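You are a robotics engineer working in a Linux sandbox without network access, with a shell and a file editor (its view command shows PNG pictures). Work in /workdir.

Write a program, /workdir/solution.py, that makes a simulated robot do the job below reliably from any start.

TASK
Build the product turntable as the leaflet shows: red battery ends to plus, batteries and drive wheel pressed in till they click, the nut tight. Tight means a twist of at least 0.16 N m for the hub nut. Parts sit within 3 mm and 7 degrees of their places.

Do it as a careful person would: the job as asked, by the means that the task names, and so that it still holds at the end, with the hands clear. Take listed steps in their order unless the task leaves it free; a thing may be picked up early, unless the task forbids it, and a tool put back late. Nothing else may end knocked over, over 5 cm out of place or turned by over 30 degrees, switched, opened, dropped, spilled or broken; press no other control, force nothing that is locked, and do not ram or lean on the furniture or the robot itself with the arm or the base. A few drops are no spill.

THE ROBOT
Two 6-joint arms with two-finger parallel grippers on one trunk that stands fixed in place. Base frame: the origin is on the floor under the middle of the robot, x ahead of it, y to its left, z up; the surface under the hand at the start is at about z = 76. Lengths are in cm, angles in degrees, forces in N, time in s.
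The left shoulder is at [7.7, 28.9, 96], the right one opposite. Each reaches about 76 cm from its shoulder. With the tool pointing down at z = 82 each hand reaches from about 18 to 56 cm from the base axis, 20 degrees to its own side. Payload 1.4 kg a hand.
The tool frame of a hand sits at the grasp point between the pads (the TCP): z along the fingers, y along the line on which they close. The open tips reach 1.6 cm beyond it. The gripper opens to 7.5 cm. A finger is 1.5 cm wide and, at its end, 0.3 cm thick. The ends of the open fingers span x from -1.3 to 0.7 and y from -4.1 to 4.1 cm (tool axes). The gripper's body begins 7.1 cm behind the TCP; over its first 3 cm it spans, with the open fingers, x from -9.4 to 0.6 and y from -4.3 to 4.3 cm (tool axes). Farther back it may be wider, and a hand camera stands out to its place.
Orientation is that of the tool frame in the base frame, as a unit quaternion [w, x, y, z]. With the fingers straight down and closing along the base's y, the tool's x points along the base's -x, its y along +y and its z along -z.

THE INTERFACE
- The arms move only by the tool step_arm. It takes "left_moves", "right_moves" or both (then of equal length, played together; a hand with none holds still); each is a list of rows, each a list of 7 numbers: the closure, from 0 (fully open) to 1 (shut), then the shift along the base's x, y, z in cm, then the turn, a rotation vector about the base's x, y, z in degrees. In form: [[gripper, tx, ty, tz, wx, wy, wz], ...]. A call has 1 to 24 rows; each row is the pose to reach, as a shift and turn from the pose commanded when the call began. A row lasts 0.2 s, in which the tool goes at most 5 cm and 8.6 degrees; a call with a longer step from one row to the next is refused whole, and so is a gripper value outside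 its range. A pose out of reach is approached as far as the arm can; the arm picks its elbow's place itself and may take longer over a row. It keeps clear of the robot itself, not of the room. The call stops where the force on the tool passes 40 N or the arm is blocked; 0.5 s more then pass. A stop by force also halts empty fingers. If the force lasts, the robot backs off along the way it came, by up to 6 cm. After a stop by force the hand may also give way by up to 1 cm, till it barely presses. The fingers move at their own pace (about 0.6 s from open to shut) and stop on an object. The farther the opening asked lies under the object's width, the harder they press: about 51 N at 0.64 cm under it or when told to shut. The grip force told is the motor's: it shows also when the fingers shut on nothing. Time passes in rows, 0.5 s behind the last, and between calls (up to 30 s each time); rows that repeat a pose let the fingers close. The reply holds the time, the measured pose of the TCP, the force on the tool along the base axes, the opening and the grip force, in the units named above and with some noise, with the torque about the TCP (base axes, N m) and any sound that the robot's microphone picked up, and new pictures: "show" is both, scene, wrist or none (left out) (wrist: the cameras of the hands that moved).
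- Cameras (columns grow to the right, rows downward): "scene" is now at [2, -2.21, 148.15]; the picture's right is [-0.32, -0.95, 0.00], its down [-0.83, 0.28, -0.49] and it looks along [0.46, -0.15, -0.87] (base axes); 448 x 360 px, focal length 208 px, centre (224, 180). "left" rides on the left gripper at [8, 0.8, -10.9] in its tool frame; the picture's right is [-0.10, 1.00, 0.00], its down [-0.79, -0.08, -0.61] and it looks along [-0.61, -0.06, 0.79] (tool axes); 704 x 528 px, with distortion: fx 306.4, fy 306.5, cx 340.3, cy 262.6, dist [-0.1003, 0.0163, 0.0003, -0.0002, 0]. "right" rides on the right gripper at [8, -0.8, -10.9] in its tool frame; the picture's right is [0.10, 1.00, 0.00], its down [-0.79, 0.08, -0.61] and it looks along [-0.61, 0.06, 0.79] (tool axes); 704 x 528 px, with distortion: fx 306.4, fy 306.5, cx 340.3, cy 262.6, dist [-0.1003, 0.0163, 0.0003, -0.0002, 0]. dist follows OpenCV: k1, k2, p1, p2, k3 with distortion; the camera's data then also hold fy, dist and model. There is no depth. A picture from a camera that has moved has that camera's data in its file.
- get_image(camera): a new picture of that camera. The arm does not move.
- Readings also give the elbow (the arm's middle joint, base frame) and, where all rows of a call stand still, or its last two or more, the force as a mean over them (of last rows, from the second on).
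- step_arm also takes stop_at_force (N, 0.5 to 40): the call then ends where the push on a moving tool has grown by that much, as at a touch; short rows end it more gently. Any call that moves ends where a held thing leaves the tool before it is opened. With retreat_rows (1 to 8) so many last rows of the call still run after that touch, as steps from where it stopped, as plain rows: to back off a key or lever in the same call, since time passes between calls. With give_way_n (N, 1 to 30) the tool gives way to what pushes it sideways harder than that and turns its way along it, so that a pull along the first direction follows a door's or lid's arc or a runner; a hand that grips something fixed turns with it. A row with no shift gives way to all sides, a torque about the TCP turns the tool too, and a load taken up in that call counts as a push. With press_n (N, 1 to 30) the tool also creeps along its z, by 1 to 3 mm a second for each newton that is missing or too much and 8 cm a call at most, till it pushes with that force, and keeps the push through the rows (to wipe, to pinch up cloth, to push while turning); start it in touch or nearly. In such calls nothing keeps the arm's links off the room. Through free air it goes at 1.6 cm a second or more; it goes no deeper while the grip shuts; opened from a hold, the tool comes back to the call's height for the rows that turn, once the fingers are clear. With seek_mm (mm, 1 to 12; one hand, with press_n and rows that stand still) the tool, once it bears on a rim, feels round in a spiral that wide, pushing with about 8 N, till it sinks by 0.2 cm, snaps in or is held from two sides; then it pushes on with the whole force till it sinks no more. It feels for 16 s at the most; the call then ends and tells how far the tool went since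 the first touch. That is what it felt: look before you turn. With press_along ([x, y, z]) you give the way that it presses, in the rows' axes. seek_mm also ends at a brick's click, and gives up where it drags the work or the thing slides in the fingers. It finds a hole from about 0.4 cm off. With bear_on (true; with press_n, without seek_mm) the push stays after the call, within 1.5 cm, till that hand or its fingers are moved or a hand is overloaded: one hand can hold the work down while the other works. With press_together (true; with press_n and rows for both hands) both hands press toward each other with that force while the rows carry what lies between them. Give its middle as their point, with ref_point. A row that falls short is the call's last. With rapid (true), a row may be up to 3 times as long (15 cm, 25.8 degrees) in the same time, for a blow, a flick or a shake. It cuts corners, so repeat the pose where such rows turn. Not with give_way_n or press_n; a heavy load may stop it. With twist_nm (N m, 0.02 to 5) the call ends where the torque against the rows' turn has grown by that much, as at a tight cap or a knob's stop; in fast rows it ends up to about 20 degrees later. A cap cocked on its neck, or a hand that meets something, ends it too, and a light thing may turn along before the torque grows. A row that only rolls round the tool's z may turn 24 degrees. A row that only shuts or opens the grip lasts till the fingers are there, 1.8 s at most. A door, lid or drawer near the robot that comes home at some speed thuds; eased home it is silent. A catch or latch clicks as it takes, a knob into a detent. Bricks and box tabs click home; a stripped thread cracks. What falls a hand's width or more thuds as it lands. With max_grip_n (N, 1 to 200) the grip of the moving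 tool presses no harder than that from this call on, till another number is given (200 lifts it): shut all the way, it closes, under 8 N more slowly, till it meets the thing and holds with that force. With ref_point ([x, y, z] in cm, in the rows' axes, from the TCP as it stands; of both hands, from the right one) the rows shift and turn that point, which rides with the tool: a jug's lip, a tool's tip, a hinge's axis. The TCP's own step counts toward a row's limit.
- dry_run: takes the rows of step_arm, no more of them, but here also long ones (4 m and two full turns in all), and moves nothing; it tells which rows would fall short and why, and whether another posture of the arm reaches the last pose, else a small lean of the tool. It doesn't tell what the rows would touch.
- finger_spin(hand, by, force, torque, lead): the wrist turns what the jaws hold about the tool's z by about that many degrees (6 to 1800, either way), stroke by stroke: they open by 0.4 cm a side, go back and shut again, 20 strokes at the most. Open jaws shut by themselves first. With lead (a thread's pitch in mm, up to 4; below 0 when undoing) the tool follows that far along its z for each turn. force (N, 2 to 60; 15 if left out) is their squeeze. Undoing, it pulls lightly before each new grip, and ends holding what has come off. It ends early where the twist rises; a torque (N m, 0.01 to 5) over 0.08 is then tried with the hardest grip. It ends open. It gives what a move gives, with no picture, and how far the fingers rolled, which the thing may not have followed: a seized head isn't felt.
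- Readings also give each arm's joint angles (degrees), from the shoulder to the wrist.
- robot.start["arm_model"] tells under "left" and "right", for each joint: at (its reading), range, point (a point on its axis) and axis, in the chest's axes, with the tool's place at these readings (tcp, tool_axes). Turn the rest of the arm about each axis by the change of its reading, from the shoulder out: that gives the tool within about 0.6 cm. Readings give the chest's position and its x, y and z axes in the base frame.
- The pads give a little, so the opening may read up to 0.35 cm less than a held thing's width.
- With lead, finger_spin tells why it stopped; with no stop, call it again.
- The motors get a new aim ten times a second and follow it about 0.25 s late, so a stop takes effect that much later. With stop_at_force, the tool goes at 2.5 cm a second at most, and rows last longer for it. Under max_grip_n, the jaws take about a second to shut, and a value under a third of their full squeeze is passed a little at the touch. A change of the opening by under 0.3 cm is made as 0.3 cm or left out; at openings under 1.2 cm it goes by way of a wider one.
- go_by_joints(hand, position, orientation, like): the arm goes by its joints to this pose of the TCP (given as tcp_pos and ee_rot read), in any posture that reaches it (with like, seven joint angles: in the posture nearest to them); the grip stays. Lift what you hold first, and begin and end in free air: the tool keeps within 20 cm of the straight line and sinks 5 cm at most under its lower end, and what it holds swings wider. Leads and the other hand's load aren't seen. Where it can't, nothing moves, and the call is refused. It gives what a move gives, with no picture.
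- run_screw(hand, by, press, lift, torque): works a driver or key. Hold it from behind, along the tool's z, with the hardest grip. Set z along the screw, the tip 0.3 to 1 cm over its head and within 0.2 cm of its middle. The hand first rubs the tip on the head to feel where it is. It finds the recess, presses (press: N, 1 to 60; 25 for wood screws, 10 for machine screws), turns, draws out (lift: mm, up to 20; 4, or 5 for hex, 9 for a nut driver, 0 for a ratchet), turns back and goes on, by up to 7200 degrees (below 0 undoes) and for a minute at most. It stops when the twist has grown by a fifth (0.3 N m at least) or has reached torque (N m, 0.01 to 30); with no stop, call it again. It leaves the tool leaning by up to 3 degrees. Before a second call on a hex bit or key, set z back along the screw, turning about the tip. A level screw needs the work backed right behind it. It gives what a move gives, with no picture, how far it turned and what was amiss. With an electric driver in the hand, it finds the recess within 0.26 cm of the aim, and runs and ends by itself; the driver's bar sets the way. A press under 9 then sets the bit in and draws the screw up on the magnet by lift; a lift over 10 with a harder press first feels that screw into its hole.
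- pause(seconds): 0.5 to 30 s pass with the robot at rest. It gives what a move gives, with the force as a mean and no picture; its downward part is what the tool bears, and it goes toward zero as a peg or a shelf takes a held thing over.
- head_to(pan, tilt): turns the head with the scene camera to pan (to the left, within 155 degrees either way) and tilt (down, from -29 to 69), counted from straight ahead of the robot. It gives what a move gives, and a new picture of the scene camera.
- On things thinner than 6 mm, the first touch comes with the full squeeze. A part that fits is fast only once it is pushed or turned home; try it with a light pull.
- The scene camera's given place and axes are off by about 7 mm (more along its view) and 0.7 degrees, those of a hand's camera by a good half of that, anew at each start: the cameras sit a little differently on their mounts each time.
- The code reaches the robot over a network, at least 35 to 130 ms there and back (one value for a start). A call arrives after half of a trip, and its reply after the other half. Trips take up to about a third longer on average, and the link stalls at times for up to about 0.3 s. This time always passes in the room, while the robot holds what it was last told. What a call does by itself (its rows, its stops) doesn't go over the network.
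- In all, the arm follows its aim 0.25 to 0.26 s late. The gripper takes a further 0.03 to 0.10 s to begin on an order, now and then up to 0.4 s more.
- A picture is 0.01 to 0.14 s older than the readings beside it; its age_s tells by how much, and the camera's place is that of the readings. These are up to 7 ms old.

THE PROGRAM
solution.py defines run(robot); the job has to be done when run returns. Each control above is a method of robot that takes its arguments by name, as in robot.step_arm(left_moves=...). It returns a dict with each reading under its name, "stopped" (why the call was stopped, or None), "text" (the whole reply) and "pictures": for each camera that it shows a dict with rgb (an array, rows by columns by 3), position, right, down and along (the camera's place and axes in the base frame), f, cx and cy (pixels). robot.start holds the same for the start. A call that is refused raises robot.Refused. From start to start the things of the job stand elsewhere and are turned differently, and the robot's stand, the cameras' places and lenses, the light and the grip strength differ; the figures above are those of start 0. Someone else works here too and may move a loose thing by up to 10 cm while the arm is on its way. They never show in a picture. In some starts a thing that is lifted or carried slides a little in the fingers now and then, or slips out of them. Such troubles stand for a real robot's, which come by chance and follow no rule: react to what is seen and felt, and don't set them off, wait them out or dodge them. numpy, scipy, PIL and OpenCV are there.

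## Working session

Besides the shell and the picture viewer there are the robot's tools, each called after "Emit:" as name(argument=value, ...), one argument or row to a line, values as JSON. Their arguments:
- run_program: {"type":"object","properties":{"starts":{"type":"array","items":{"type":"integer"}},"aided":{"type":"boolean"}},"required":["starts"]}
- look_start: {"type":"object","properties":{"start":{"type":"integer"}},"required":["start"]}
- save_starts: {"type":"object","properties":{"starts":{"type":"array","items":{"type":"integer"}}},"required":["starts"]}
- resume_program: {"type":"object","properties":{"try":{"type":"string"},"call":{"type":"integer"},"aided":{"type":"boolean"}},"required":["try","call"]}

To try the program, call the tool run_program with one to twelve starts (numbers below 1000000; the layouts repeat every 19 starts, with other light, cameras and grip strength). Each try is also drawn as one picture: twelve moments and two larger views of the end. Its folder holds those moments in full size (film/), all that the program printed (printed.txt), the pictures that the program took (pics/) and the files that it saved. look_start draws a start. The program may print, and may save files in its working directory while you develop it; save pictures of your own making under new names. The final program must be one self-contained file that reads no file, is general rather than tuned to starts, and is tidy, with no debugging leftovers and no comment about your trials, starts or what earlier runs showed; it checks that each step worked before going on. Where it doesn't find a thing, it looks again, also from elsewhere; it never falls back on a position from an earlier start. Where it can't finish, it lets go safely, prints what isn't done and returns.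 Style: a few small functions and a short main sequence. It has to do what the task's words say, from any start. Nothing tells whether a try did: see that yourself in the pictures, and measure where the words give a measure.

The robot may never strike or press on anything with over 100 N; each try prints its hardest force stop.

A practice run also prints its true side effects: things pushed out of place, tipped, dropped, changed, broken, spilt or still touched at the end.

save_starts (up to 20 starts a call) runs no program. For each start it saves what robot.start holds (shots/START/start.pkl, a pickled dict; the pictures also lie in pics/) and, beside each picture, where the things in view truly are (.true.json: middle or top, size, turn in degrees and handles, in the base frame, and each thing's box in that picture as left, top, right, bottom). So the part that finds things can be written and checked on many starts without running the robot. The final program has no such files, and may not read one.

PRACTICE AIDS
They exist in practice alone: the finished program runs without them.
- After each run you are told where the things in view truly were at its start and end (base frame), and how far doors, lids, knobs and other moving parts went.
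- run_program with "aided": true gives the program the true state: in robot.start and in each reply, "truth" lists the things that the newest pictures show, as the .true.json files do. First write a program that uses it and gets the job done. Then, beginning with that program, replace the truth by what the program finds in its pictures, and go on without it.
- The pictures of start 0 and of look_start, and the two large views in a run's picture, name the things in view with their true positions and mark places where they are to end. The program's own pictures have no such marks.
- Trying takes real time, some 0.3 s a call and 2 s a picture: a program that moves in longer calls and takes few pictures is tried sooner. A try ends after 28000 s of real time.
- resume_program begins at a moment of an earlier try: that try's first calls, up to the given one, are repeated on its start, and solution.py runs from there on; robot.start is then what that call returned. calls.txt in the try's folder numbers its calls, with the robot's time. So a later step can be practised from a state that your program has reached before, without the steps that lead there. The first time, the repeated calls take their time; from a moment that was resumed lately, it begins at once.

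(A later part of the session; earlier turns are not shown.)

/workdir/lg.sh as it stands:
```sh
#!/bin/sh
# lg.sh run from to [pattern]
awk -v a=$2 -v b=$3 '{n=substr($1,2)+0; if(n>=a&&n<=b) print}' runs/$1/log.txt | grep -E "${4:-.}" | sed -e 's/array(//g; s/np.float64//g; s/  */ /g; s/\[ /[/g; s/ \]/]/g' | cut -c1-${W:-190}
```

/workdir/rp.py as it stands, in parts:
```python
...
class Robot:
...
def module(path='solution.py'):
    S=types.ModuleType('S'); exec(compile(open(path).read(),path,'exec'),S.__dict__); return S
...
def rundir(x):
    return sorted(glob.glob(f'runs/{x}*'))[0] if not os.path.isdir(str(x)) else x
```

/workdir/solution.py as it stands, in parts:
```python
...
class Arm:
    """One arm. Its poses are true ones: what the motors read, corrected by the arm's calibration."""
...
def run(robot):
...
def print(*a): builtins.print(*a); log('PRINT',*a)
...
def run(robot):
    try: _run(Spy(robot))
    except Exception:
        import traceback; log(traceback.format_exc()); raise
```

View /workdir/v/a.png

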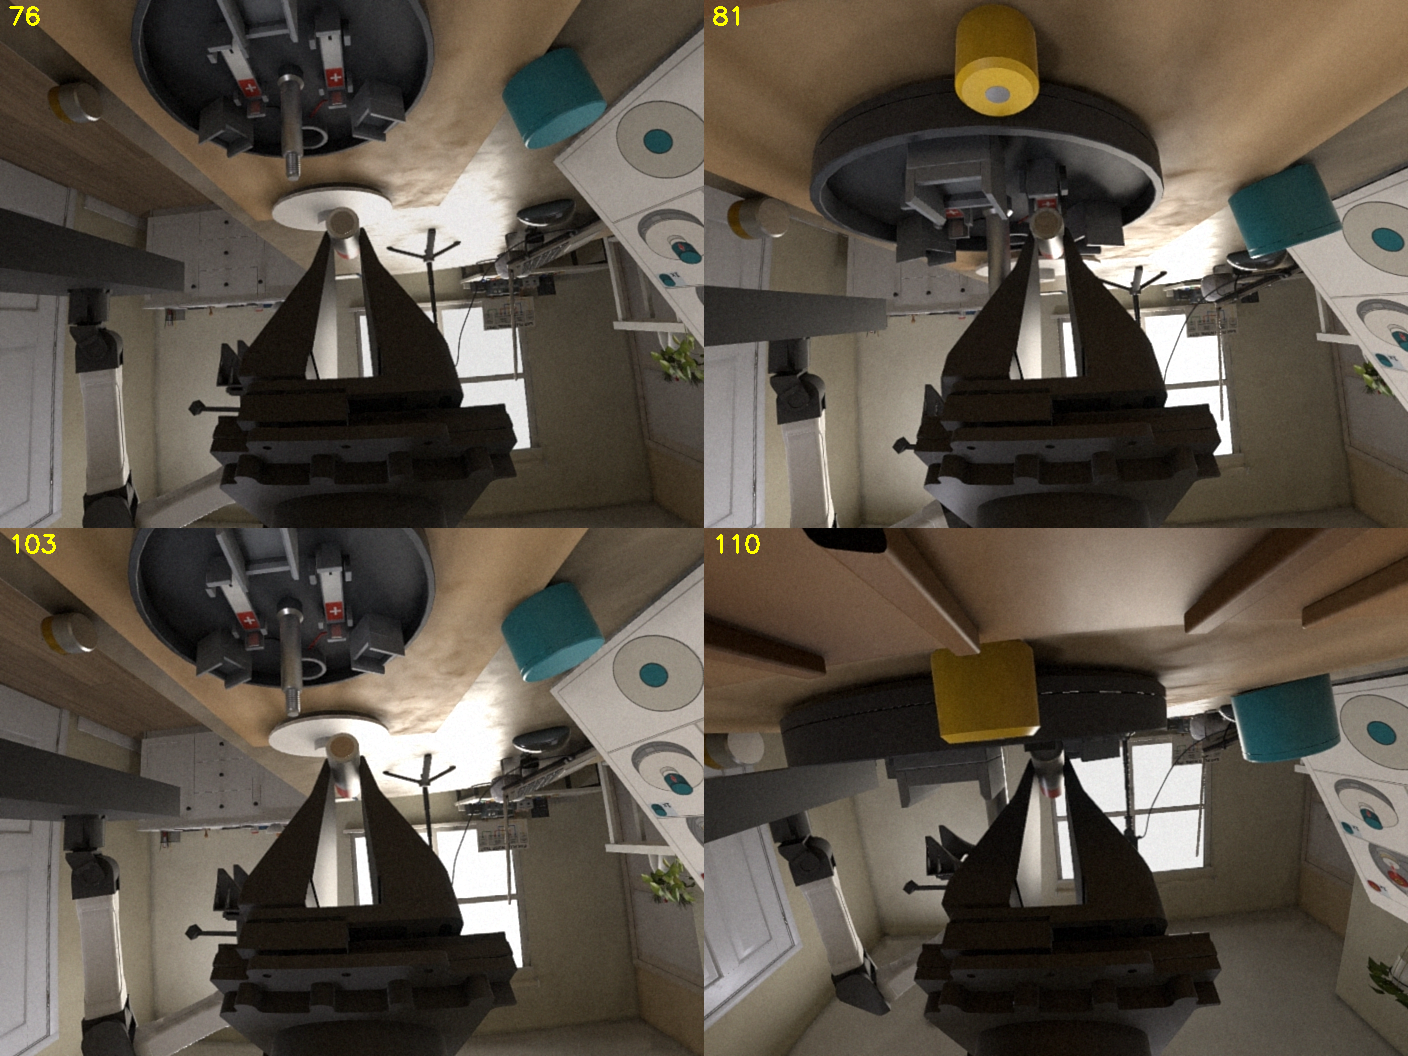

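```bash
cd /workdir; W=170 ./lg.sh 032_start40 28 710 'PRINT|sunk|rub |plan|STATE|>>' | head -60
```

```text
[28] STATE 0 call 28 cpu 64 wall 277
[34] plan battery to 0 left grip 48 take 0.9 end 3.3 total 4.2 direct 4.2 [43.04 -3.25 78.59] [-0.01 -1. 0.]
[67] sunk 0.51 [-0.5 0.6 5.] [-0.06 0.07 0.51] [([-0.7, 2.8, 2.7]), 16)]
[99] sunk 0.25 [0.1 0.7 5.5] [-0.04 -0.05 0.25] [([-0.55, 2.89, 2.6]), 22)]
[136] sunk 0.55 [0.1 1.2 4.9] [0. 0.02 0.55] [([-0.55, 2.89, 2.7]), 16)]
[148] PRINT Trying again: the battery doesn't go into its place.
[169] plan battery to 0 left grip 48 take 2.2 end 4.1 total 6.4 direct 6.4 [43.02 -3.27 78.61] [-0.01 -1. -0.]
[209] sunk 0.47 [1.6 1.3 6.4] [0.01 -0.03 0.47] [([-0.65, 2.79, 2.5]), 50)]
[250] sunk 0.37 [0.2 1.4 6.1] [0.08 -0.02 0.37] [([-0.55, 2.79, 2.6]), 55)]
[282] sunk 0.44 [-0.6 1.3 4.4] [0.05 0. 0.44] [([-0.55, 2.79, 2.6]), 56)]
[294] PRINT Trying again: the battery doesn't go into its place.
[316] plan battery to 0 right grip 6 take 1.1 end 6.4 total 7.5 direct 7.5 [43.15 -3.38 78.64] [-0.02 -1. 0.]
[350] sunk 0.44 [1.8 0.2 5.6] [-0.04 0.11 0.44] [([-1.25, 2.78, 2.4]), 13)]
[353] >> step_arm None heard: snap
[356] STATE 1 call 356 cpu 80 wall 798
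[375] plan battery to 0 left grip 42 take 2.3 end 3.5 total 5.8 direct 5.8 [37.65 -3.13 78.77] [-0.02 -1. -0.]
[399] PRINT Trying again: the base isn't where it was.
[402] >> step_arm stopped in row 1 (left hand): the held thing left the tool; the commanded pose is now the measured one stopped in row 1 (left hand): the held thing left
[456] plan battery to 0 left grip 42 take 2.2 end 2.8 total 5.1 direct 5.1 [37.63 -3.17 78.66] [-0.02 -1. 0.]
[480] PRINT Trying again: the base isn't where it was.
[493] plan battery to 0 left grip 42 take 4.6 end 4.5 total 9.1 direct 9.1 [37.67 -3.31 78.64] [-0.02 -1. 0.]
[509] PRINT Trying again: the battery isn't held as it should be.
[520] plan battery to 0 left grip 42 take 4.3 end 7.1 total 11.5 direct 11.5 [37.69 -3.28 78.66] [-0.02 -1. -0.]
[561] sunk 1.14 [-3.5 2.9 6.6] [-0.14 -0.08 1.14] [([-1.2, 2.7, 1.9]), 13), ([-1.2, -2.7, 2.6]), 131)]
[563] rub 1.15 [-5.5 4. 3.4] [-0.23 -0.17 1.15] [([-1.2, 2.7, 1.9]), 13), ([-1.1, -2.7, 2.6]), 131)] [([40.6, -4.8, 80.7], -90.0, 0)]
[566] rub 1.08 [-0.2 4.1 10.2] [-0.23 -0.17 1.08] [([-1.2, 2.7, 1.9]), 13), ([-1.1, -2.7, 2.5]), 132)] [([40.6, -4.8, 80.7], -90.0, 0)]
[569] rub 1.03 [-3.5 5.7 9.8] [-0.22 -0.16 1.03] [([-1.2, 2.7, 1.9]), 13), ([-1.1, -2.7, 2.5]), 132)] [([40.6, -4.8, 80.7], -90.0, 0)]
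[579] PRINT Trying again: the base isn't where it was.
[598] plan battery to 0 left grip 42 take 4.2 end 3.2 total 7.4 direct 7.4 [37.64 -3.54 78.66] [0. -1. 0.]
[619] PRINT Trying again: the base isn't where it was.
[632] plan battery to 0 left grip 44 take 8.4 end 7.2 total 15.6 direct 15.6 [37.66 -3.53 78.69] [0. -1. -0.]
[659] PRINT Trying again: the left arm doesn't get to its aim.
[661] >> step_arm stopped in row 7 (left hand): the arm was blocked (hand on something outside); the commanded pose is now the measured one stopped in row 7 (left hand): 
```

```bash
cd /workdir; for s in 48 56; do echo == $s; W=180 ./lg.sh 032_start$s 28 420 'PRINT|sunk|rub |plan|STATE|>>|confirm' | head -28; done
```

```text
== 48
[28] STATE 0 call 28 cpu 67 wall 283
[33] plan battery to 0 left grip 26 take 1.9 end 8.9 total 10.7 direct 10.7 [55.69 4. 78.69] [0.05 -1. 0.]
[63] sunk 0.55 [3.7 0.5 3.7] [0.01 -0.01 0.55] [([-1.21, 2.79, 2.4]), 5)]
[67] >> step_arm None heard: snap
[70] STATE 1 call 70 cpu 84 wall 397
[78] plan battery to 1 left grip 85 take 13.3 end 3.1 total 26.6 direct inf [46.25 -10.14 77.5] [1. 0. 0.]
[106] plan battery to 0 left grip 48 take 0.9 end 3.3 total 4.2 direct 4.2 [50.27 3.51 78.83] [0.05 -1. 0.01]
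[135] sunk 0.53 [-3.6 0.7 5.1] [0.11 0. 0.53] [([-1.12, 2.68, 2.]), 4), ([-1.18, -2.52, 2.4]), 27)]
[138] >> step_arm None heard: snap
[141] STATE 2 call 141 cpu 101 wall 533
[146] plan motor to 2 left grip 26 take 0.6 end 2.4 total 12.7 direct inf [46.25 -10.14 78.21] [0.34 0. 0.94]
[176] plan motor to 0 right grip 5 take 0.6 end 1.7 total 2.3 direct 2.3 [53.53 -3.6 78.67] [-0. 0.01 1.]
[207] sunk 0.88 [5.5 0.5 2.7] [0.13 0.08 0.88] [([5.71, 0. , 3.3]), 2)]
[210] rub 0.88 [1.7 0.3 3.4] [0.46 0.32 0.88] [([5.54, 0.41, 3.4]), 3)] [([51.9, 2.8, 80.7], -86.0, 0)]
[213] rub 0.82 [0.8 -0.1 3.7] [0.2 0.19 0.82] [([5.73, 0.2 , 3.3]), 2)] [([51.9, 2.8, 80.7], -86.0, 0)]
[215] rub 0.94 [3.1 -0.2 -0.1] [0.55 0.06 0.94] [([5.95, 0.49, 3.4]), 2)] [([51.9, 2.8, 80.7], -86.0, 0)]
[232] sunk 0.67 [-5.5 -1.3 1.7] [0.08 0.06 0.67] [([5.92, 0.09, 3.3]), 3)]
[234] rub 0.73 [-5. -0.9 0.8] [0.18 0.07 0.73] [([6.03, 0.28, 3.4]), 4)] [([51.9, 2.8, 80.7], -86.0, 0)]
[237] rub 0.72 [-4. -1.9 3.4] [0.14 0.2 0.72] [([6.03, 0.28, 3.4]), 4)] [([51.9, 2.8, 80.7], -86.0, 0)]
[239] rub 0.73 [-1.1 -0.3 4.2] [0.22 0.14 0.73] [([6.14, 0.37, 3.4]), 4)] [([51.9, 2.8, 80.7], -86.0, 0)]
[256] sunk -0.01 [2.4 -1.1 3.9] [0.04 -0.04 -0.02] [([6.01, -0.02, 2.6]), 3)]
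[260] confirm 0.96 [-0.04 0.03 -0.11] [-0.06 -0.38 0.] [([5.91, -0.01, 2.4]), 0)]
[260] STATE 3 call 260 cpu 115 wall 761
[265] plan drive wheel to 0 left grip 0 take 1.2 end 1.2 total 2.3 direct 2.3 [53.36 -3.13 80.55] [0. -0. 1.]
[288] sunk 1.15 [-1.5 0.5 5.7] [0.19 -0.08 1.15] [([6.63, 0.24, 4.7]), 2)]
[291] rub 1.05 [-3. 2.6 5.7] [0.28 -0.24 1.05] [([6.84, 0.32, 4.6]), 2)] [([51.9, 2.8, 80.7], -86.0, 0)]
[293] rub 1.13 [3.7 -2.1 4.6] [0.25 -0.34 1.13] [([6.93, 0.22, 4.6]), 3)] [([51.9, 2.8, 80.7], -86.0, 0)]
[298] rub 0.31 [-3.6 2.1 1.5] [0.3 -0.52 0.31] [([7.23, 0.2 , 3.8]), 3)] [([51.9, 2.8, 80.7], -86.0, 0)]
== 56
[31] plan battery to 0 right grip 59 take 0.7 end 5.8 total 6.5 direct 6.5 [43.63 -11.83 78.6] [-0.03 -1. 0.]
[38] PRINT Trying again: the right arm doesn't get to its aim.
[49] plan battery to 0 right grip 57 take 2.8 end 6.2 total 9.0 direct 9.0 [43.81 -11.84 78.71] [-0.03 -1. -0.]
[78] sunk 0.48 [-0.4 -0.3 4.5] [0.13 0.09 0.48] [([-1.2, 2.7, 2.4]), 2)]
[81] >> step_arm None heard: snap
[84] STATE 1 call 84 cpu 87 wall 394
[89] plan battery to 0 right grip 17 take 0.3 end 3.8 total 4.1 direct 4.1 [37.99 -11.66 78.67] [-0.03 -1. -0.01]
[117] sunk 0.45 [-3.3 -1. 8.2] [0.01 -0.06 0.45] [([-1.2, 2.7, 1.9]), 2), ([-1.2, -2.7, 2.3]), 11)]
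[118] >> step_arm None heard: snap
[121] STATE 2 call 121 cpu 89 wall 445
[128] plan motor to 0 right grip 5 take 0.0 end 1.7 total 1.7 direct 1.7 [40.74 -18.83 78.47] [0. -0.01 1.]
[160] sunk 0.49 [-0.6 -2.2 6.] [0.15 0.05 0.49] [([5.9, -0. , 3.2]), 10)]
[163] rub 0.4 [2.2 -2.7 6.9] [0.21 -0.02 0.4] [([6. , 0.1, 3.1]), 10)] [([40.5, -11.8, 80.7], -90.0, 0)]
[167] confirm 0.45 [-0.01 -0.06 -0.] [0.19 0.02 0.] [([6.3, 0.2, 2.8]), 21)]
[167] STATE 3 call 167 cpu 92 wall 516
[172] plan drive wheel to 0 right grip 5 take 0.4 end 0.1 total 0.6 direct 0.6 [40.48 -18.89 80.43] [0. 0. 1.]
[200] sunk 1.28 [-0.3 -0.9 6.] [0.16 0.02 1.28] [([6.1, 0.2, 4.9]), 1)]
[203] rub 1.2 [-3.5 -1.5 8.2] [0.27 0.08 1.2] [([6.1, 0.4, 4.8]), 1)] [([40.5, -11.8, 80.7], -90.0, 0)]
[206] rub 1.01 [-0.2 0. 8.2] [0.57 0.12 1.02] [([6. , 0.7, 4.6]), 2)] [([40.5, -11.8, 80.7], -90.0, 0)]
[209] rub 0.86 [0.7 -0.7 8.] [0.04 0.22 0.86] [([5.9, 0.1, 4.4]), 1)] [([40.5, -11.8, 80.7], -90.0, 0)]
[220] sunk 0.92 [0.2 -0.1 5.9] [0.11 0.1 0.92] [([5.8, 0.1, 4.4]), 1)]
[223] rub 0.88 [-0.1 -0.3 7.8] [0.2 0.11 0.88] [([5.7, 0.1, 4.4]), 0)] [([40.5, -11.8, 80.7], -90.0, 0)]
[225] rub 0.89 [-1.6 -0.8 4.2] [0.14 0.12 0.89] [([5.8, 0.1, 4.5]), 0)] [([40.5, -11.8, 80.7], -90.0, 0)]
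[227] rub 0.91 [1.8 0.1 5.8] [0.09 0.06 0.91] [([5.8, 0.1, 4.4]), 0)] [([40.5, -11.8, 80.7], -90.0, 0)]
[238] sunk 0.86 [0.1 -1. 9.2] [0.12 0.23 0.86] [([5.8, 0.2, 4.5]), 0)]
[240] rub 0.87 [-1.6 0.1 6.9] [0.22 0.25 0.87] [([5.7, 0.3, 4.5]), 1)] [([40.5, -11.8, 80.7], -90.0, 0)]
[242] rub 0.89 [-0.4 0.4 5.4] [0.24 0.24 0.89] [([5.7, 0.3, 4.5]), 1)] [([40.5, -11.8, 80.7], -90.0, 0)]
[245] rub 0.84 [-0.3 0.1 8.9] [0.22 0.37 0.85] [([5.8, 0.3, 4.5]), 1)] [([40.5, -11.8, 80.7], -90.0, 0)]
```

```bash
cd /workdir; cat src/e_find.py; sed -n 90,200p src/b_view.py
```

```text
# ---------------------------------------------------------------- finding things

Sighting = namedtuple("Sighting", "T quality view")
BOARDS = [(np.array([56, 29]), [1, 0.3, -1]), (np.array([22, 7]), [1, -1.15, 0])]  # sizes and tints


def from_above(view, centre, reach, z, step):
    """The picture laid out on the level z around a centre: points, log colours, and which of them show."""
    steps = np.arange(-reach, reach, step)
    points = np.stack([*np.meshgrid(centre[0] + steps, centre[1] + steps), np.full((len(steps),) * 2, z)], -1)
    local = apply(inv(view.T), points)
    uv = view.pixels(local)
    steep = np.minimum(local[..., 2], view.T[2, 3] - z) > 0.5 * norm(local, axis=2)
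    return points, np.log(view.sample(uv) + 15), view.shows(uv) & steep


def spots(view, colour, radius, z, centre, reach, count):
    """The places on the level z where a patch of this colour and radius stands out most."""
    step = np.clip(radius / 4, 0.2, 0.6)
    points, colours, shown = from_above(view, centre, reach, z, step)
    size, shown = radius / step, shown.astype(np.float32)
    tint = (colours @ colour).astype(np.float32) * shown
    near, far = (cv2.GaussianBlur(tint, (0, 0), s * size) / (cv2.GaussianBlur(shown, (0, 0), s * size) + 1e-4) for s in (0.6, 1.3))
    strength = (near - far) * shown
    peaks = (strength == cv2.dilate(strength, np.ones((int(2 * size) + 3,) * 2))) & (strength > 0.04)
    order = np.argsort(-strength[peaks])[:count]
    return points[peaks][order], strength[peaks][order]


def ranked(view, model, guesses, reach):
    """The guesses, each slid over the picture by up to reach cm to where it suits best; the most promising first."""
    scored = []
    for T in guesses:
        pixels = reach * view.f[0] / norm(T[:3, 3] - view.T[:3, 3])
        shift, score = best_shift(view, T, model(apply(inv(T), view.T[:3, 3])), 2 * round(pixels / 2 + 0.5))
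        scored.append((score, slid(view, T, shift)))
    return [T for score, T in sorted(scored, key=lambda entry: -entry[0]) if score > 0.2]


def best_of(fits):
    return max(fits, key=lambda fit: fit[1], default=(None, 0.0))


def fit_part(views, shape, T, slack, **options):
    T, quality = fit_pose(views, shape.edges, T, slack, **options)
    return T, quality * max(shape.likeness(view, T) for view in views)


def merit(shape, sighting):
    """Of two postures that fit about as well, the one that explains more edges is the better."""
    return sighting.quality * len(shape.edges(apply(inv(sighting.T), sighting.view.T[:3, 3]))) ** 0.3


def sightings(view, kind, centre, reach, level, tries=3):
    """What looks like this kind of part near a centre, lying about on that level."""
    shape, mark, found = kind.shape, kind.mark, []
    places, strengths = spots(view, mark.colour, mark.radius, level + mark.height, centre, reach, mark.candidates)
    for place in [*places[strengths > mark.least], np.r_[centre[:2], level + mark.height]]:
        ray = unit(place - view.T[:3, 3])
        marks = [place + ray * (level + shape.resting_height(axis) + mark.offset * axis[2] - place[2]) / ray[2] for axis in kind.postures]
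        guesses = ranked(view, shape.edges, [along(p - mark.offset * axis, axis) for p, axis in zip(marks, kind.postures)], mark.slide)
        fits = [Sighting(*fit_part([view], shape, T, [0.3, 0.3, 0.3, 6, 6, 6], reaches=(4, 3, 2)), view)
                for T in guesses[:tries] if shape.likeness(view, T, 8) > 0.3]
        found += sorted(fits, key=lambda fit: merit(shape, fit))[-1:]
    return [sighting for sighting in found if sighting.quality > 0.25]


def firmness(sighting):
    """A sighting fixes a place well across its ray and poorly along it."""
    ray = unit((sighting.T - sighting.view.T)[:3, 3])
    return np.eye(3) - 0.7 * np.outer(ray, ray)


def off_ray(sighting, point):
    return norm(firmness(sighting) @ (sighting.T[:3, 3] - point))


def agreed(sighting, others, shape):
    """How well the other sightings bear this one out, and its pose moved to where their rays meet."""
    point = sighting.T[:3, 3]
    for _ in range(2):
        near = sorted((s for s in others if s is sighting or off_ray(s, point) < 0.9 + shape.radius / 4), key=lambda s: -s.quality)
        weights = [firmness(s) @ firmness(s) * s.quality ** 2 for s in near]
        point = np.linalg.solve(sum(weights), sum(W @ s.T[:3, 3] for W, s in zip(weights, near)))
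    return sum(s.quality for s in near[:3]) + sighting.quality, pose(point, sighting.T[:3, :3])


def refit(view, shape, T, slide, slack, tilts=()):
    """The pose of a shape that lies within about slide cm of T in the picture, and the quality of that fit."""
    guesses = [T] + ranked(view, shape.edges, [T] + [T @ turned(tilt) for tilt in tilts], slide)[:3]
    return best_of(fit_part([view], shape, guess, slack, prior=guess, reaches=(4, 3, 2, 2)) for guess in guesses)


def fused(seen, views, shape):
    """The pose that the views bear out best of those in which a part was seen, and its quality.
    Each view is turned by what it takes for its ray to meet the others."""
    slack, views = [0.3, 0.3, 0.3, 8, 8, 8], [copy(view) for view in views]
    readings = [[Sighting(*refit(view, shape, lead.T, 1.2, slack), view) for view in views] for lead in seen]
    seen = sorted(max(readings, key=lambda reading: sum(merit(shape, s) for s in reading)), key=lambda s: -s.quality)
    seen = [s for s in seen if s.quality >= 0.6 * seen[0].quality]
    point = agreed(seen[0], seen, shape)[1][:3, 3]
    for sighting in seen:
        eye = sighting.view.T[:3, 3]
        sighting.view.T = pose(eye, swing(sighting.T[:3, 3] - eye, point - eye) @ sighting.view.T[:3, :3])
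    return best_of(fit_part([s.view for s in seen], shape, pose(point, T[:3, :3]), slack, reaches=(4, 3, 2, 2)) for T, _, _ in seen)


def base_spots(view, product, centre, reach):
    """The places of discs of the product's size and colour that stand out from what lies all around them, the clearest first."""
    scored, (colour, height) = [], (WHITE, 4.9) if product.covered() else (DARK, 1.5)
    for point in spots(view, colour, 8.5, LEVEL + height, centre, reach, 6)[0]:
        inside, outside = (view.project(point + np.vstack([ring(r, 0, 1) for r in radii])) for radii in ((3, 5, 7), (11.5,)))
        inside, outside = (np.log(view.sample(uv[view.shows(uv)]) + 15) @ colour for uv in (inside, outside))
        if min(len(inside), len(outside)) > 20 and abs(point - centre)[:2].max() < reach - 1:
            scored.append((np.median(inside) - np.percentile(outside, 75), point - Z * height))
    return [point for score, point in sorted(scored, key=lambda entry: -entry[0]) if score > 0.15]


def find_base(view, product, guesses, reach):
    """The base's pose in a hand camera's picture, and the quality of that fit."""
    guesses = [moved(T, (T - view.T)[:3, 3] * farther) for T in guesses for farther in (0, 0.05, -0.05)]
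    fit = None, 0.0
    for T in ranked(view, product.edges, guesses, reach)[:4]:
        if fit[1] < 0.7:
            T, quality = fit_pose([view], product.edges, T, [2, 2, 2, 6, 6, 6], (6, 6, 4, 3, 2, 2))
            shown = in_picture(view, T, product.edges(apply(inv(T), view.T[:3, 3])))[2].mean()
            fit = best_of([fit, (T, quality * min(1, shown / 0.45))])
    return fit


def search_base(view, product, centre, reach):
    places = base_spots(view, product, centre, reach)[:2]
    return find_base(view, product, [pose(place, rot(Z * turn)) for place in places for turn in range(0, 360, 8)], 1.8)


def find_rectangle(points, tint, size):
    """The pose of the rectangle of this size along whose edges a picture from above has most tint inside against outside."""
    tint, scored = tint.filled(np.ma.median(tint)).astype(np.float32), []
    tint = tint.clip(*np.percentile(tint, (25, 99)))
    for R in (rot(Z * turn) for turn in np.arange(0, 180, 1.5)):
        depth = (size / 2 - abs((points - points.mean((0, 1))) @ R)[..., :2]).min(-1)
        inside, outside = (abs(depth - middle) < 0.7 for middle in (0.7, -0.7))
        score = cv2.filter2D(tint, -1, inside / inside.sum() - outside / outside.sum(), borderType=cv2.BORDER_REPLICATE)
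        scored.append((pose(points.reshape(-1, 3)[score.argmax()], R), score.max()))
    return best_of(scored)[0]


def find_boards(views, centre):
    """Points of the work board with their distance from its edge, and points of the ribbed parts board that lies on it."""
    layers = [from_above(view, centre, 38, LEVEL, 0.4) for view in views]
    colours = np.ma.median(np.ma.array([c for _, c, _ in layers], mask=[np.dstack([~shown] * 3) for _, _, shown in layers]), 0)
    points, spread = layers[0][0], layers[0][0][::3, ::3].reshape(-1, 3)
    depths = [(size / 2 - abs(apply(inv(find_rectangle(points, (colours * tint).sum(2), size)), spread))[:, :2]).min(1) for size, tint in BOARDS]
    return (spread[depths[0] > 0], depths[0][depths[0] > 0]), spread[depths[1] > 0] + Z * 0.6
def box(x0, x1, y0, y1, z0, z1, T=np.eye(4)):
    """A solid as (pose of its middle, half sizes, whether it is round about its z)."""
    low, high = np.array([x0, y0, z0]), np.array([x1, y1, z1])
    return T @ pose((low + high) / 2), abs(high - low) / 2, False


def drum(radius, z0, z1, T=np.eye(4)):
    return T @ pose(Z * (z0 + z1) / 2), np.array([radius, radius, (z1 - z0) / 2]), True


def solids_at(T, solids):
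    return [(T @ S, half, is_round) for S, half, is_round in solids]


def occluded(points, eye, solids):
    """Which points the solids hide from the eye."""
    result = np.zeros(len(points), bool)
    for T, half, is_round in solids:
        start = (points - T[:3, 3]) @ T[:3, :3]
        way = unit((eye - points) @ T[:3, :3]) + 1e-9
        ends = np.sort([(-half - start) / way, (half - start) / way], axis=0)
        near, far = ends[0].max(1), ends[1].min(1)
        if is_round:
            a, b = (way[:, :2] ** 2).sum(1), (way * start)[:, :2].sum(1)
            root = np.sqrt(np.maximum(b * b - a * ((start[:, :2] ** 2).sum(1) - half[0] ** 2), 0))
            near, far = np.maximum(near, (-b - root) / a), np.minimum(far, (-b + root) / a)
        result |= far > np.maximum(near, 0) + 0.1
    return result


def in_picture(view, T, edges):
    """Pixels of the edge samples, their inward normals, and which of them can be seen."""
    edges = placed(inv(view.T) @ T, edges)
    uv = view.pixels(edges[:, :3])
    tangent = unit(view.pixels(edges[:, :3] + 0.01 * edges[:, 3:6]) - uv)
    normal = tangent[:, ::-1] * [1, -1]
    normal *= np.sign(((view.pixels(edges[:, :3] + 0.01 * edges[:, 6:9]) - uv) * normal).sum(1))[:, None]
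    return uv, normal, view.shows(uv) & (edges[:, 2] > 2)


def edge_response(view, uv, normal, contrast, offsets):
    """How strongly each sample's edge shows at each offset along its normal."""
    spots = uv[:, None] + np.r_[offsets[0] - 1, offsets[0] - 0.5, offsets, offsets[-1] + 0.5, offsets[-1] + 1][:, None] * normal[:, None]
    side = (normal[:, ::-1] * [1, -1])[:, None]
    profile = sum(view.sample(spots + k * side) for k in (-1.2, 0, 1.2)) / 3
    rise = profile[:, 4:] - profile[:, :-4]
    return np.where(contrast.any(1)[:, None], (rise * contrast[:, None]).sum(2), norm(rise, axis=2) / 1.73)


def match_edges(view, T, edges, reach):
    """For the samples that show: their points, the pixels found, the normals and a weight."""
    uv, normal, seen = in_picture(view, T, edges)
    uv, normal, edges = uv[seen], normal[seen], edges[seen]
    offsets = np.arange(-reach, reach + 0.25, 0.5)
    response = edge_response(view, uv, normal, edges[:, 9:], offsets)
    before, here, after = response[:, :-2], response[:, 1:-1], response[:, 2:]
    peaks = np.where((here >= before) & (here > after) & (here > 3), here, 0)
    pick = np.arange(len(uv)), (np.sqrt(peaks) * np.exp(-0.5 * (offsets[1:-1] / reach) ** 2)).argmax(1)
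    curve = np.minimum(before[pick] - 2 * here[pick] + after[pick], -1e-6)
    shift = offsets[1:-1][pick[1]] + np.clip(0.25 * (before[pick] - after[pick]) / curve, -0.5, 0.5)
    return edges[:, :3], uv + shift[:, None] * normal, normal, peaks[pick] / (peaks[pick] + 10)


def fit_pose(views, model, T, slack, reaches=(6, 4, 3, 2, 2), prior=None):
    """Fit a model's edges to the pictures. slack: how far each part of the pose may leave the prior.
    Returns the pose and the share of the visible edge samples that lie on a clear edge of the picture."""
    prior, slack = T if prior is None else prior, np.asarray(slack, float)
    for reach in reaches:
        found = [(v, *match_edges(v, T, model(apply(inv(T), v.T[:3, 3])), reach)) for v in views]
        weight = np.concatenate([f[4] for f in found])
        if len(weight) < 8:
            return T, 0.0

        def misfit(T):
            return np.concatenate([((v.project(apply(T, p)) - uv) * n).sum(1) for v, p, uv, n, _ in found])

        for _ in range(3):
            error = misfit(T)
            J = np.array([misfit(nudged(T, s)) - error for s in np.eye(6) * 0.01]).T / 0.01
            w = weight / (1 + (error / (0.25 * reach)) ** 2)
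            step = np.linalg.solve(J.T * w @ J + np.diag(slack ** -2), gap(T, prior) / slack ** 2 - J.T @ (w * error))
            T = nudged(T, step)
    return T, float(np.mean(np.exp(-(misfit(T) / 1.1) ** 4) * np.minimum(weight / 0.55, 1) ** 2))


def best_shift(view, T, edges, reach):
    """The shift of the whole outline in the picture that lays it best on the picture's edges, and its score."""
    uv, normal, seen = in_picture(view, T, edges)
    keep = np.flatnonzero(seen)[::max(1, seen.sum() // 250)]
    if len(keep) < 8:
        return np.zeros(2), 0.0
    steps = np.arange(-reach, reach + 1, 2.0)
    shifts = np.stack(np.meshgrid(steps, steps), -1).reshape(-1, 1, 2)
    rise = view.sample(uv[keep] + shifts + 1.5 * normal[keep]) - view.sample(uv[keep] + shifts - 1.5 * normal[keep])
    contrast = edges[keep, 9:]
    response = np.where(contrast.any(1), (rise * contrast).sum(2), norm(rise, axis=2) / 1.73)
    score = (np.tanh(response / 25) * view.shows(uv[keep] + shifts)).mean(1)
    return shifts[score.argmax(), 0], score.max()


def slid(view, T, shift):
    """T turned about the camera so that it appears shifted by so many pixels."""
    eye, uv = view.T[:3, 3], view.project(T[:3, 3])
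    return pose(eye, swing(view.rays(uv), view.rays(uv + shift))) @ pose(-eye) @ T
```

```bash
cd /workdir; W=170 ./lg.sh 032_start56 122 167; echo; W=170 ./lg.sh 032_start48 261 289; cat src/c_gripper.py
```

```text
[124] inspect motor [([27.55, 12.61, 78.73]), [-0.41, 0.07, 0.91]), 0.4), ([27.67, 12.22, 77.69]), [-0.43, 0.03, 0.9]), 0.55)]
[126] inspect motor []
[128] inspect motor []
[128] fused [27.76 12.27 77.64] [-0.45 0.01 0.89] 0.62 [([26.6, 13.0, 78.0], 123.0, 26)]
[128] plan motor to 0 right grip 5 take 0.0 end 1.7 total 1.7 direct 1.7 [40.74 -18.83 78.47] [0. -0.01 1.]
[132] see_part 0.67 [0.24 0.22 0.22] 2.9
[135] see_part 0.8 [-0.06 -0.04 0.2] 1.9
[141] at part [-0.09 0.18 -0.03 -0.2 -0.11 -0.01] [2. 3.2 -1.3]
[142] width 2.34 2.5
[144] hold 0.65 [0.1 -0.03 0.03 0.07 1.51 -0.] [-0.48 -0.03 2.1]
[146] hold 0.55 [0.18 0.1 -0.29 0.42 -1.39 0.06] [-0.76 0.07 2.3]
[146] base 0.94 [0.05 -0.09 0.01 0.44 -0.26 -0.17]
[149] hold 0.63 [0.1 0.01 -0.08 0.02 -3.23 -0.01] [-0.88 0.08 2.33]
[149] base 0.87 [0.05 -0.08 -0.04 -0.28 -0.04 0.06]
[149] miss [0.04 0.13 -0.03] [-2.84 -1.16 -0.08]
[154] hold 0.69 [0.01 -0. -0.05 0.02 -1.98 0.] [-0.91 0.08 2.37]
[154] base 0.88 [-0.02 -0.08 0.05 -0.1 -0.08 -0.11]
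[154] miss [0.01 0.11 -0.02] [-1.68 -0.8 -0.03]
[160] sunk 0.49 [-0.6 -2.2 6.] [0.15 0.05 0.49] [([5.9, -0. , 3.2]), 10)]
[161] rubbed [-2.7 0. 1.1] [0.09 -0.03 0.49]
[163] rub 0.4 [2.2 -2.7 6.9] [0.21 -0.02 0.4] [([6. , 0.1, 3.1]), 10)] [([40.5, -11.8, 80.7], -90.0, 0)]
[167] base 0.88 [0. 0.03 0.01 0.08 -0.05 -0.04]
[167] confirm 0.45 [-0.01 -0.06 -0.] [0.19 0.02 0.] [([6.3, 0.2, 2.8]), 21)]
[167] STATE 3 call 167 cpu 92 wall 516

[263] inspect drive wheel [([52.09, 25.69, 77.34]), [0.02, 0.02, 1.]), 0.97), ([52.1 , 25.67, 77.31]), [0.02, 0.02, 1.]), 0.98)]
[265] inspect drive wheel [([52.04, 26.07, 77.32]), [-0. , -0.01, 1.]), 0.99), ([52.06, 26.08, 77.27]), [-0. , -0.01, 1.]), 0.99)]
[265] fused [51.97 25.89 77.56] [0.01 0. 1.] 0.98 [([50.8, 25.9, 77.3], -86.0, 0)]
[265] plan drive wheel to 0 left grip 0 take 1.2 end 1.2 total 2.3 direct 2.3 [53.36 -3.13 80.55] [0. -0. 1.]
[267] see_part 0.85 [-0.1 -0.13 -0.22] 1.0
[270] see_part 0.8 [0.08 0.03 0.05] 0.6
[275] at part [-0.14 0. -0.04 -0.04 -0.12 0.03] [-0.3 0.6 0.9]
[276] width 2.35 2.7
[278] hold 0.73 [0.07 0.03 -0.11 -0.09 1.02 0.] [0.49 0.03 1.92]
[280] hold 0.56 [0.03 0. -0.02 0.01 0.21 0.] [0.47 0.03 1.96]
[280] base 0.9 [0.56 0.21 0.09 0.07 -0.18 -0.42]
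[284] hold 0.39 [0. 0.01 0. 0.02 -0.12 0.] [0.47 0.04 1.96]
[284] base 0.74 [0.05 -0.02 0.01 -0.07 -0.11 0.02]
[284] miss [-0.08 -0.03 0.08] [0.17 0.07 -0.]
[288] sunk 1.15 [-1.5 0.5 5.7] [0.19 -0.08 1.15] [([6.63, 0.24, 4.7]), 2)]
[289] rubbed [1.5 -0.9 1.9] [0.23 -0.21 1.18]


# ---------------------------------------------------------------- the gripper

DOWN = np.diag([-1.0, 1.0, -1.0])
TIP, TIP_HALF, OPEN = 1.85, 0.76, 7.5
# A finger's outline as its camera sees it, in tool axes, with y counted from the finger's inner face.
FINGER_OUTSIDE = np.array([[0.68, 0.045, 1.6], [0.68, 0.26, 1.6], [0.72, 0.36, 0.9], [0.71, 0.52, 0], [0.7, 0.61, -0.5], [0.73, 0.73, -1.2],
                           [0.73, 1.16, -2.2], [0.73, 1.58, -3.2]])
FINGER_INSIDE = np.array([[-0.81, 0.045, 1.6], [-1.44, 0.045, 1], [-2.27, 0.065, 0], [-3.34, 0.145, -1.2], [-4.43, 0.215, -2.4]])
FINGER_ROOT = np.array([[-0.81, 0.2, 1.6], [0.73, 2.4, -5.4], [0.73, 0, -5.4], [-9, 0, -5.4], [-9, 2, -5.4]])
HAND_BLOCKS = np.array([[[-9.5, -4.8, -22], [1.5, 4.8, -5.6]], [[0, -2.2, -14], [10.2, 2.2, -10.7]]])


def closure_for(width):
    return float(np.clip(1 - width / OPEN, 0, 1))


def finger_points(points, width, side):
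    return (points + Y * width / 2) * [1, side, 1]


def block_corners(block):
    return np.array(np.meshgrid(*block.T)).reshape(3, -1).T


def finger_edges(width):
    found = []
    for side in (1, -1):
        outside, inside = (finger_points(p, width, side) for p in (FINGER_OUTSIDE, FINGER_INSIDE))
        found.append(line_edge(*outside[:2], -Z, DARK, 0.05))
        found += [line_edge(a, b, -side * Y, DARK) for a, b in zip(outside[1:], outside[2:])]
        found += [line_edge(a, b, side * Y, DARK) for a, b in zip(inside, inside[1:])]
    return np.vstack(found)


def gripper_corners(width):
    finger = np.vstack([[[x, y, TIP] for x in (TIP_HALF, -TIP_HALF) for y in (0, 0.25)], FINGER_OUTSIDE[-1:], FINGER_ROOT[1:]])
    return np.vstack([finger_points(finger, width, side) for side in (1, -1)] + [block_corners(b) for b in HAND_BLOCKS])


def gripper_distance(points, width, opening):
    """About how far points in tool axes lie outside the hand while it closes from the opening to the width."""
    x, y, up = points[..., 0], abs(points[..., 1]), TIP - points[..., 2]
    outer = opening / 2 + np.interp(up, [0, 2.8, 7], [0.2, 0.66, 2.4])
    outside = np.stack([np.maximum(width / 2 - y, y - outer), np.maximum(x - TIP_HALF, -0.74 * (x + TIP_HALF + 0.92 * up)), np.maximum(-up, up - 9)])
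    distance = norm(np.maximum(outside, 0), axis=0) + np.minimum(outside.max(0), 0)
    for low, high in HAND_BLOCKS:
        distance = np.minimum(distance, np.maximum(low - points, points - high).max(-1) - 0.5)
    return distance
```

```bash
cd /workdir; cat > mkhov.py <<'E'
"""replay a run with its own solution.py and keep every look of a hand that holds a part"""
from rp import *
import copy
d=rundir(sys.argv[1]); S=module(d+'/solution.py'); R=Robot(d); out=[]
S.log=lambda *a:None; S.Arm.look=S._look
_l=S.Arm.look; LAST={}
def look(self):
    v=_l(self); LAST['i']=R.i; LAST['v']=v; return v
S.Arm.look=look
names={id(k.shape):i for i,k in enumerate(S.PARTS)}
def snap(h,what,**more):
    i=LAST['i']; o=R.rec[i][2]; a=h.arm
    out.append(dict(what=what,run=d,i=i,pic=o['pictures'][a.side],gains=a.gains,camT=LAST['v'].T.copy(),tool=a.pose,mount=a.mount,width=a.width,kind=names[id(h.shape)],side=a.side,
      grip=h.grip.T,hold=h.hold,part=h.part.pose,base=h.bench.product.pose,fitted=[(names[id(s)],T) for s,T in h.bench.product.fitted],truth=o.get('truth'),end=h.carry.end,to_seat=h.carry.to_seat,**more))
def wrap(name):
    f=getattr(S.Hand,name)
    def g(h,*a,**k):
        before=(h.hold,h.part.pose); r=f(h,*a,**k); snap(h,name,before=before,arg=k); return r
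    setattr(S.Hand,name,g)
for n in('see_part','look_down','take'): wrap(n)
S.print=lambda *a:None
try: S.run(R)
except End: pass
pickle.dump(out,open('v/hov_'+os.path.basename(d)+'.pkl','wb')); print(d,len(out),R.i)
E
export OMP_NUM_THREADS=1; (for s in 40 41 42 44; do python3 mkhov.py 032_start$s; done > v/h1.txt 2>&1 &) ; (for s in 48 49 50 56; do python3 mkhov.py 032_start$s; done > v/h2.txt 2>&1 &); W=170 ./lg.sh 032_start41 28 420 'PRINT|sunk|rub |plan|STATE|>>|confirm' | cut -c1-150 | head -50
```

```text
[28] STATE 0 call 28 cpu 64 wall 275
[32] plan battery to 0 right grip 14 take 1.9 end 2.8 total 4.7 direct 4.7 [44.11 -16.82 78.73] [-0.97 -0.24 0.]
[68] sunk 0.41 [-3.3 -2.7 6.9] [-0.03 0.03 0.41] [([-1.21, 2.68, 2.3]), 13)]
[69] >> step_arm None heard: snap
[72] STATE 1 call 72 cpu 67 wall 354
[77] plan battery to 0 left grip 8 take 1.9 end 4.4 total 6.3 direct 6.3 [42.98 -11.35 78.84] [-0.97 -0.24 -0.]
[102] PRINT Trying again: the left arm doesn't get to its aim.
[119] plan battery to 0 right grip 8 take 4.2 end 4.9 total 9.1 direct 9.1 [42.74 -11.46 78.87] [-0.97 -0.24 0.01]
[148] sunk 0.13 [-2.3 -1.1 6.8] [0.08 0.01 0.13] [([-1.14, -2.73, 2.2]), 27), ([-1.21, 2.68, 2.]), 13)]
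[149] >> step_arm None heard: snap
[152] STATE 2 call 152 cpu 101 wall 513
[157] plan motor to 70 right grip 27 take 2.4 end 1.4 total 12.7 direct inf [57.1 -30.87 78.21] [0.34 0. 0.94]
[158] >> step_arm None right hand out of reach, approached as far as the arm can: row 19 (row 19: the arm would meet the robot's body; short by 1.7 cm
[158] PRINT Trying again: the right arm was stopped: out of reach.
[168] plan motor to 71 right grip 27 take 3.4 end 1.4 total 13.4 direct inf [57.1 -30.87 78.21] [0.24 0.24 0.94]
[169] >> step_arm None right hand out of reach, approached as far as the arm can: row 19 (row 19: the arm would meet the robot's body; short by 1.7 cm
[169] PRINT Trying again: the right arm was stopped: out of reach.
[179] plan motor to 20 right grip 27 take 3.7 end 1.4 total 14.3 direct inf [36.7 -2.07 78.21] [0.24 0.24 0.94]
[180] >> step_arm None right hand out of reach, approached as far as the arm can: row 19 (row 19: the arm would meet the robot's body; short by 2.6 cm
[180] PRINT Trying again: the right arm was stopped: out of reach.
[189] plan motor to 19 right grip 26 take 3.8 end 2.4 total 14.6 direct inf [36.7 -2.07 78.21] [0.34 0. 0.94]
[220] plan motor to 0 left grip 1 take -0.8 end 1.5 total 0.7 direct 0.7 [36.47 -15.86 78.61] [0.01 -0.01 1.]
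[262] sunk -0.08 [2.1 -3.7 6.4] [-0.11 0.05 -0.08] [([6.02, 0.05, 2.5]), 1)]
[266] confirm 0.74 [-0.03 0.09 0.17] [-0.06 -0.67 0.23] [([5.92, 0.07, 2.4]), 0)]
[266] STATE 3 call 266 cpu 143 wall 736
[271] plan drive wheel to 0 left grip 6 take 0.3 end 0.9 total 1.2 direct 1.2 [36.39 -15.92 80.7] [0. 0.01 1.]
[302] sunk -0.09 [-2.4 5.5 2.6] [0.12 0.09 -0.1] [([5.92, 0.07, 3.8]), 1)]
[312] >> step_arm None heard: snap
[315] STATE 4 call 315 cpu 145 wall 805
[321] plan roller to 0 right grip 0 take 0.0 end 5.4 total 5.4 direct 5.4 [40.56 -20.35 80.47] [0.25 0.97 -0.01]
[326] PRINT Trying again: the right arm doesn't get to its aim.
[337] plan roller to 29 left grip 9 take 2.1 end 1.9 total 16.9 direct 19.9 [36.7 -2.07 78.01] [-0.47 0.81 0.34]
[369] plan roller to 0 right grip 0 take 0.6 end 5.5 total 6.1 direct 6.1 [40.84 -20.4 80.19] [0.25 0.97 0.]
[375] PRINT Trying again: the right arm doesn't get to its aim.
[385] plan roller to 9 left grip 1 take 3.1 end 1.2 total 18.1 direct 22.2 [51.1 -3.27 78.01] [0.47 0.81 0.34]
```

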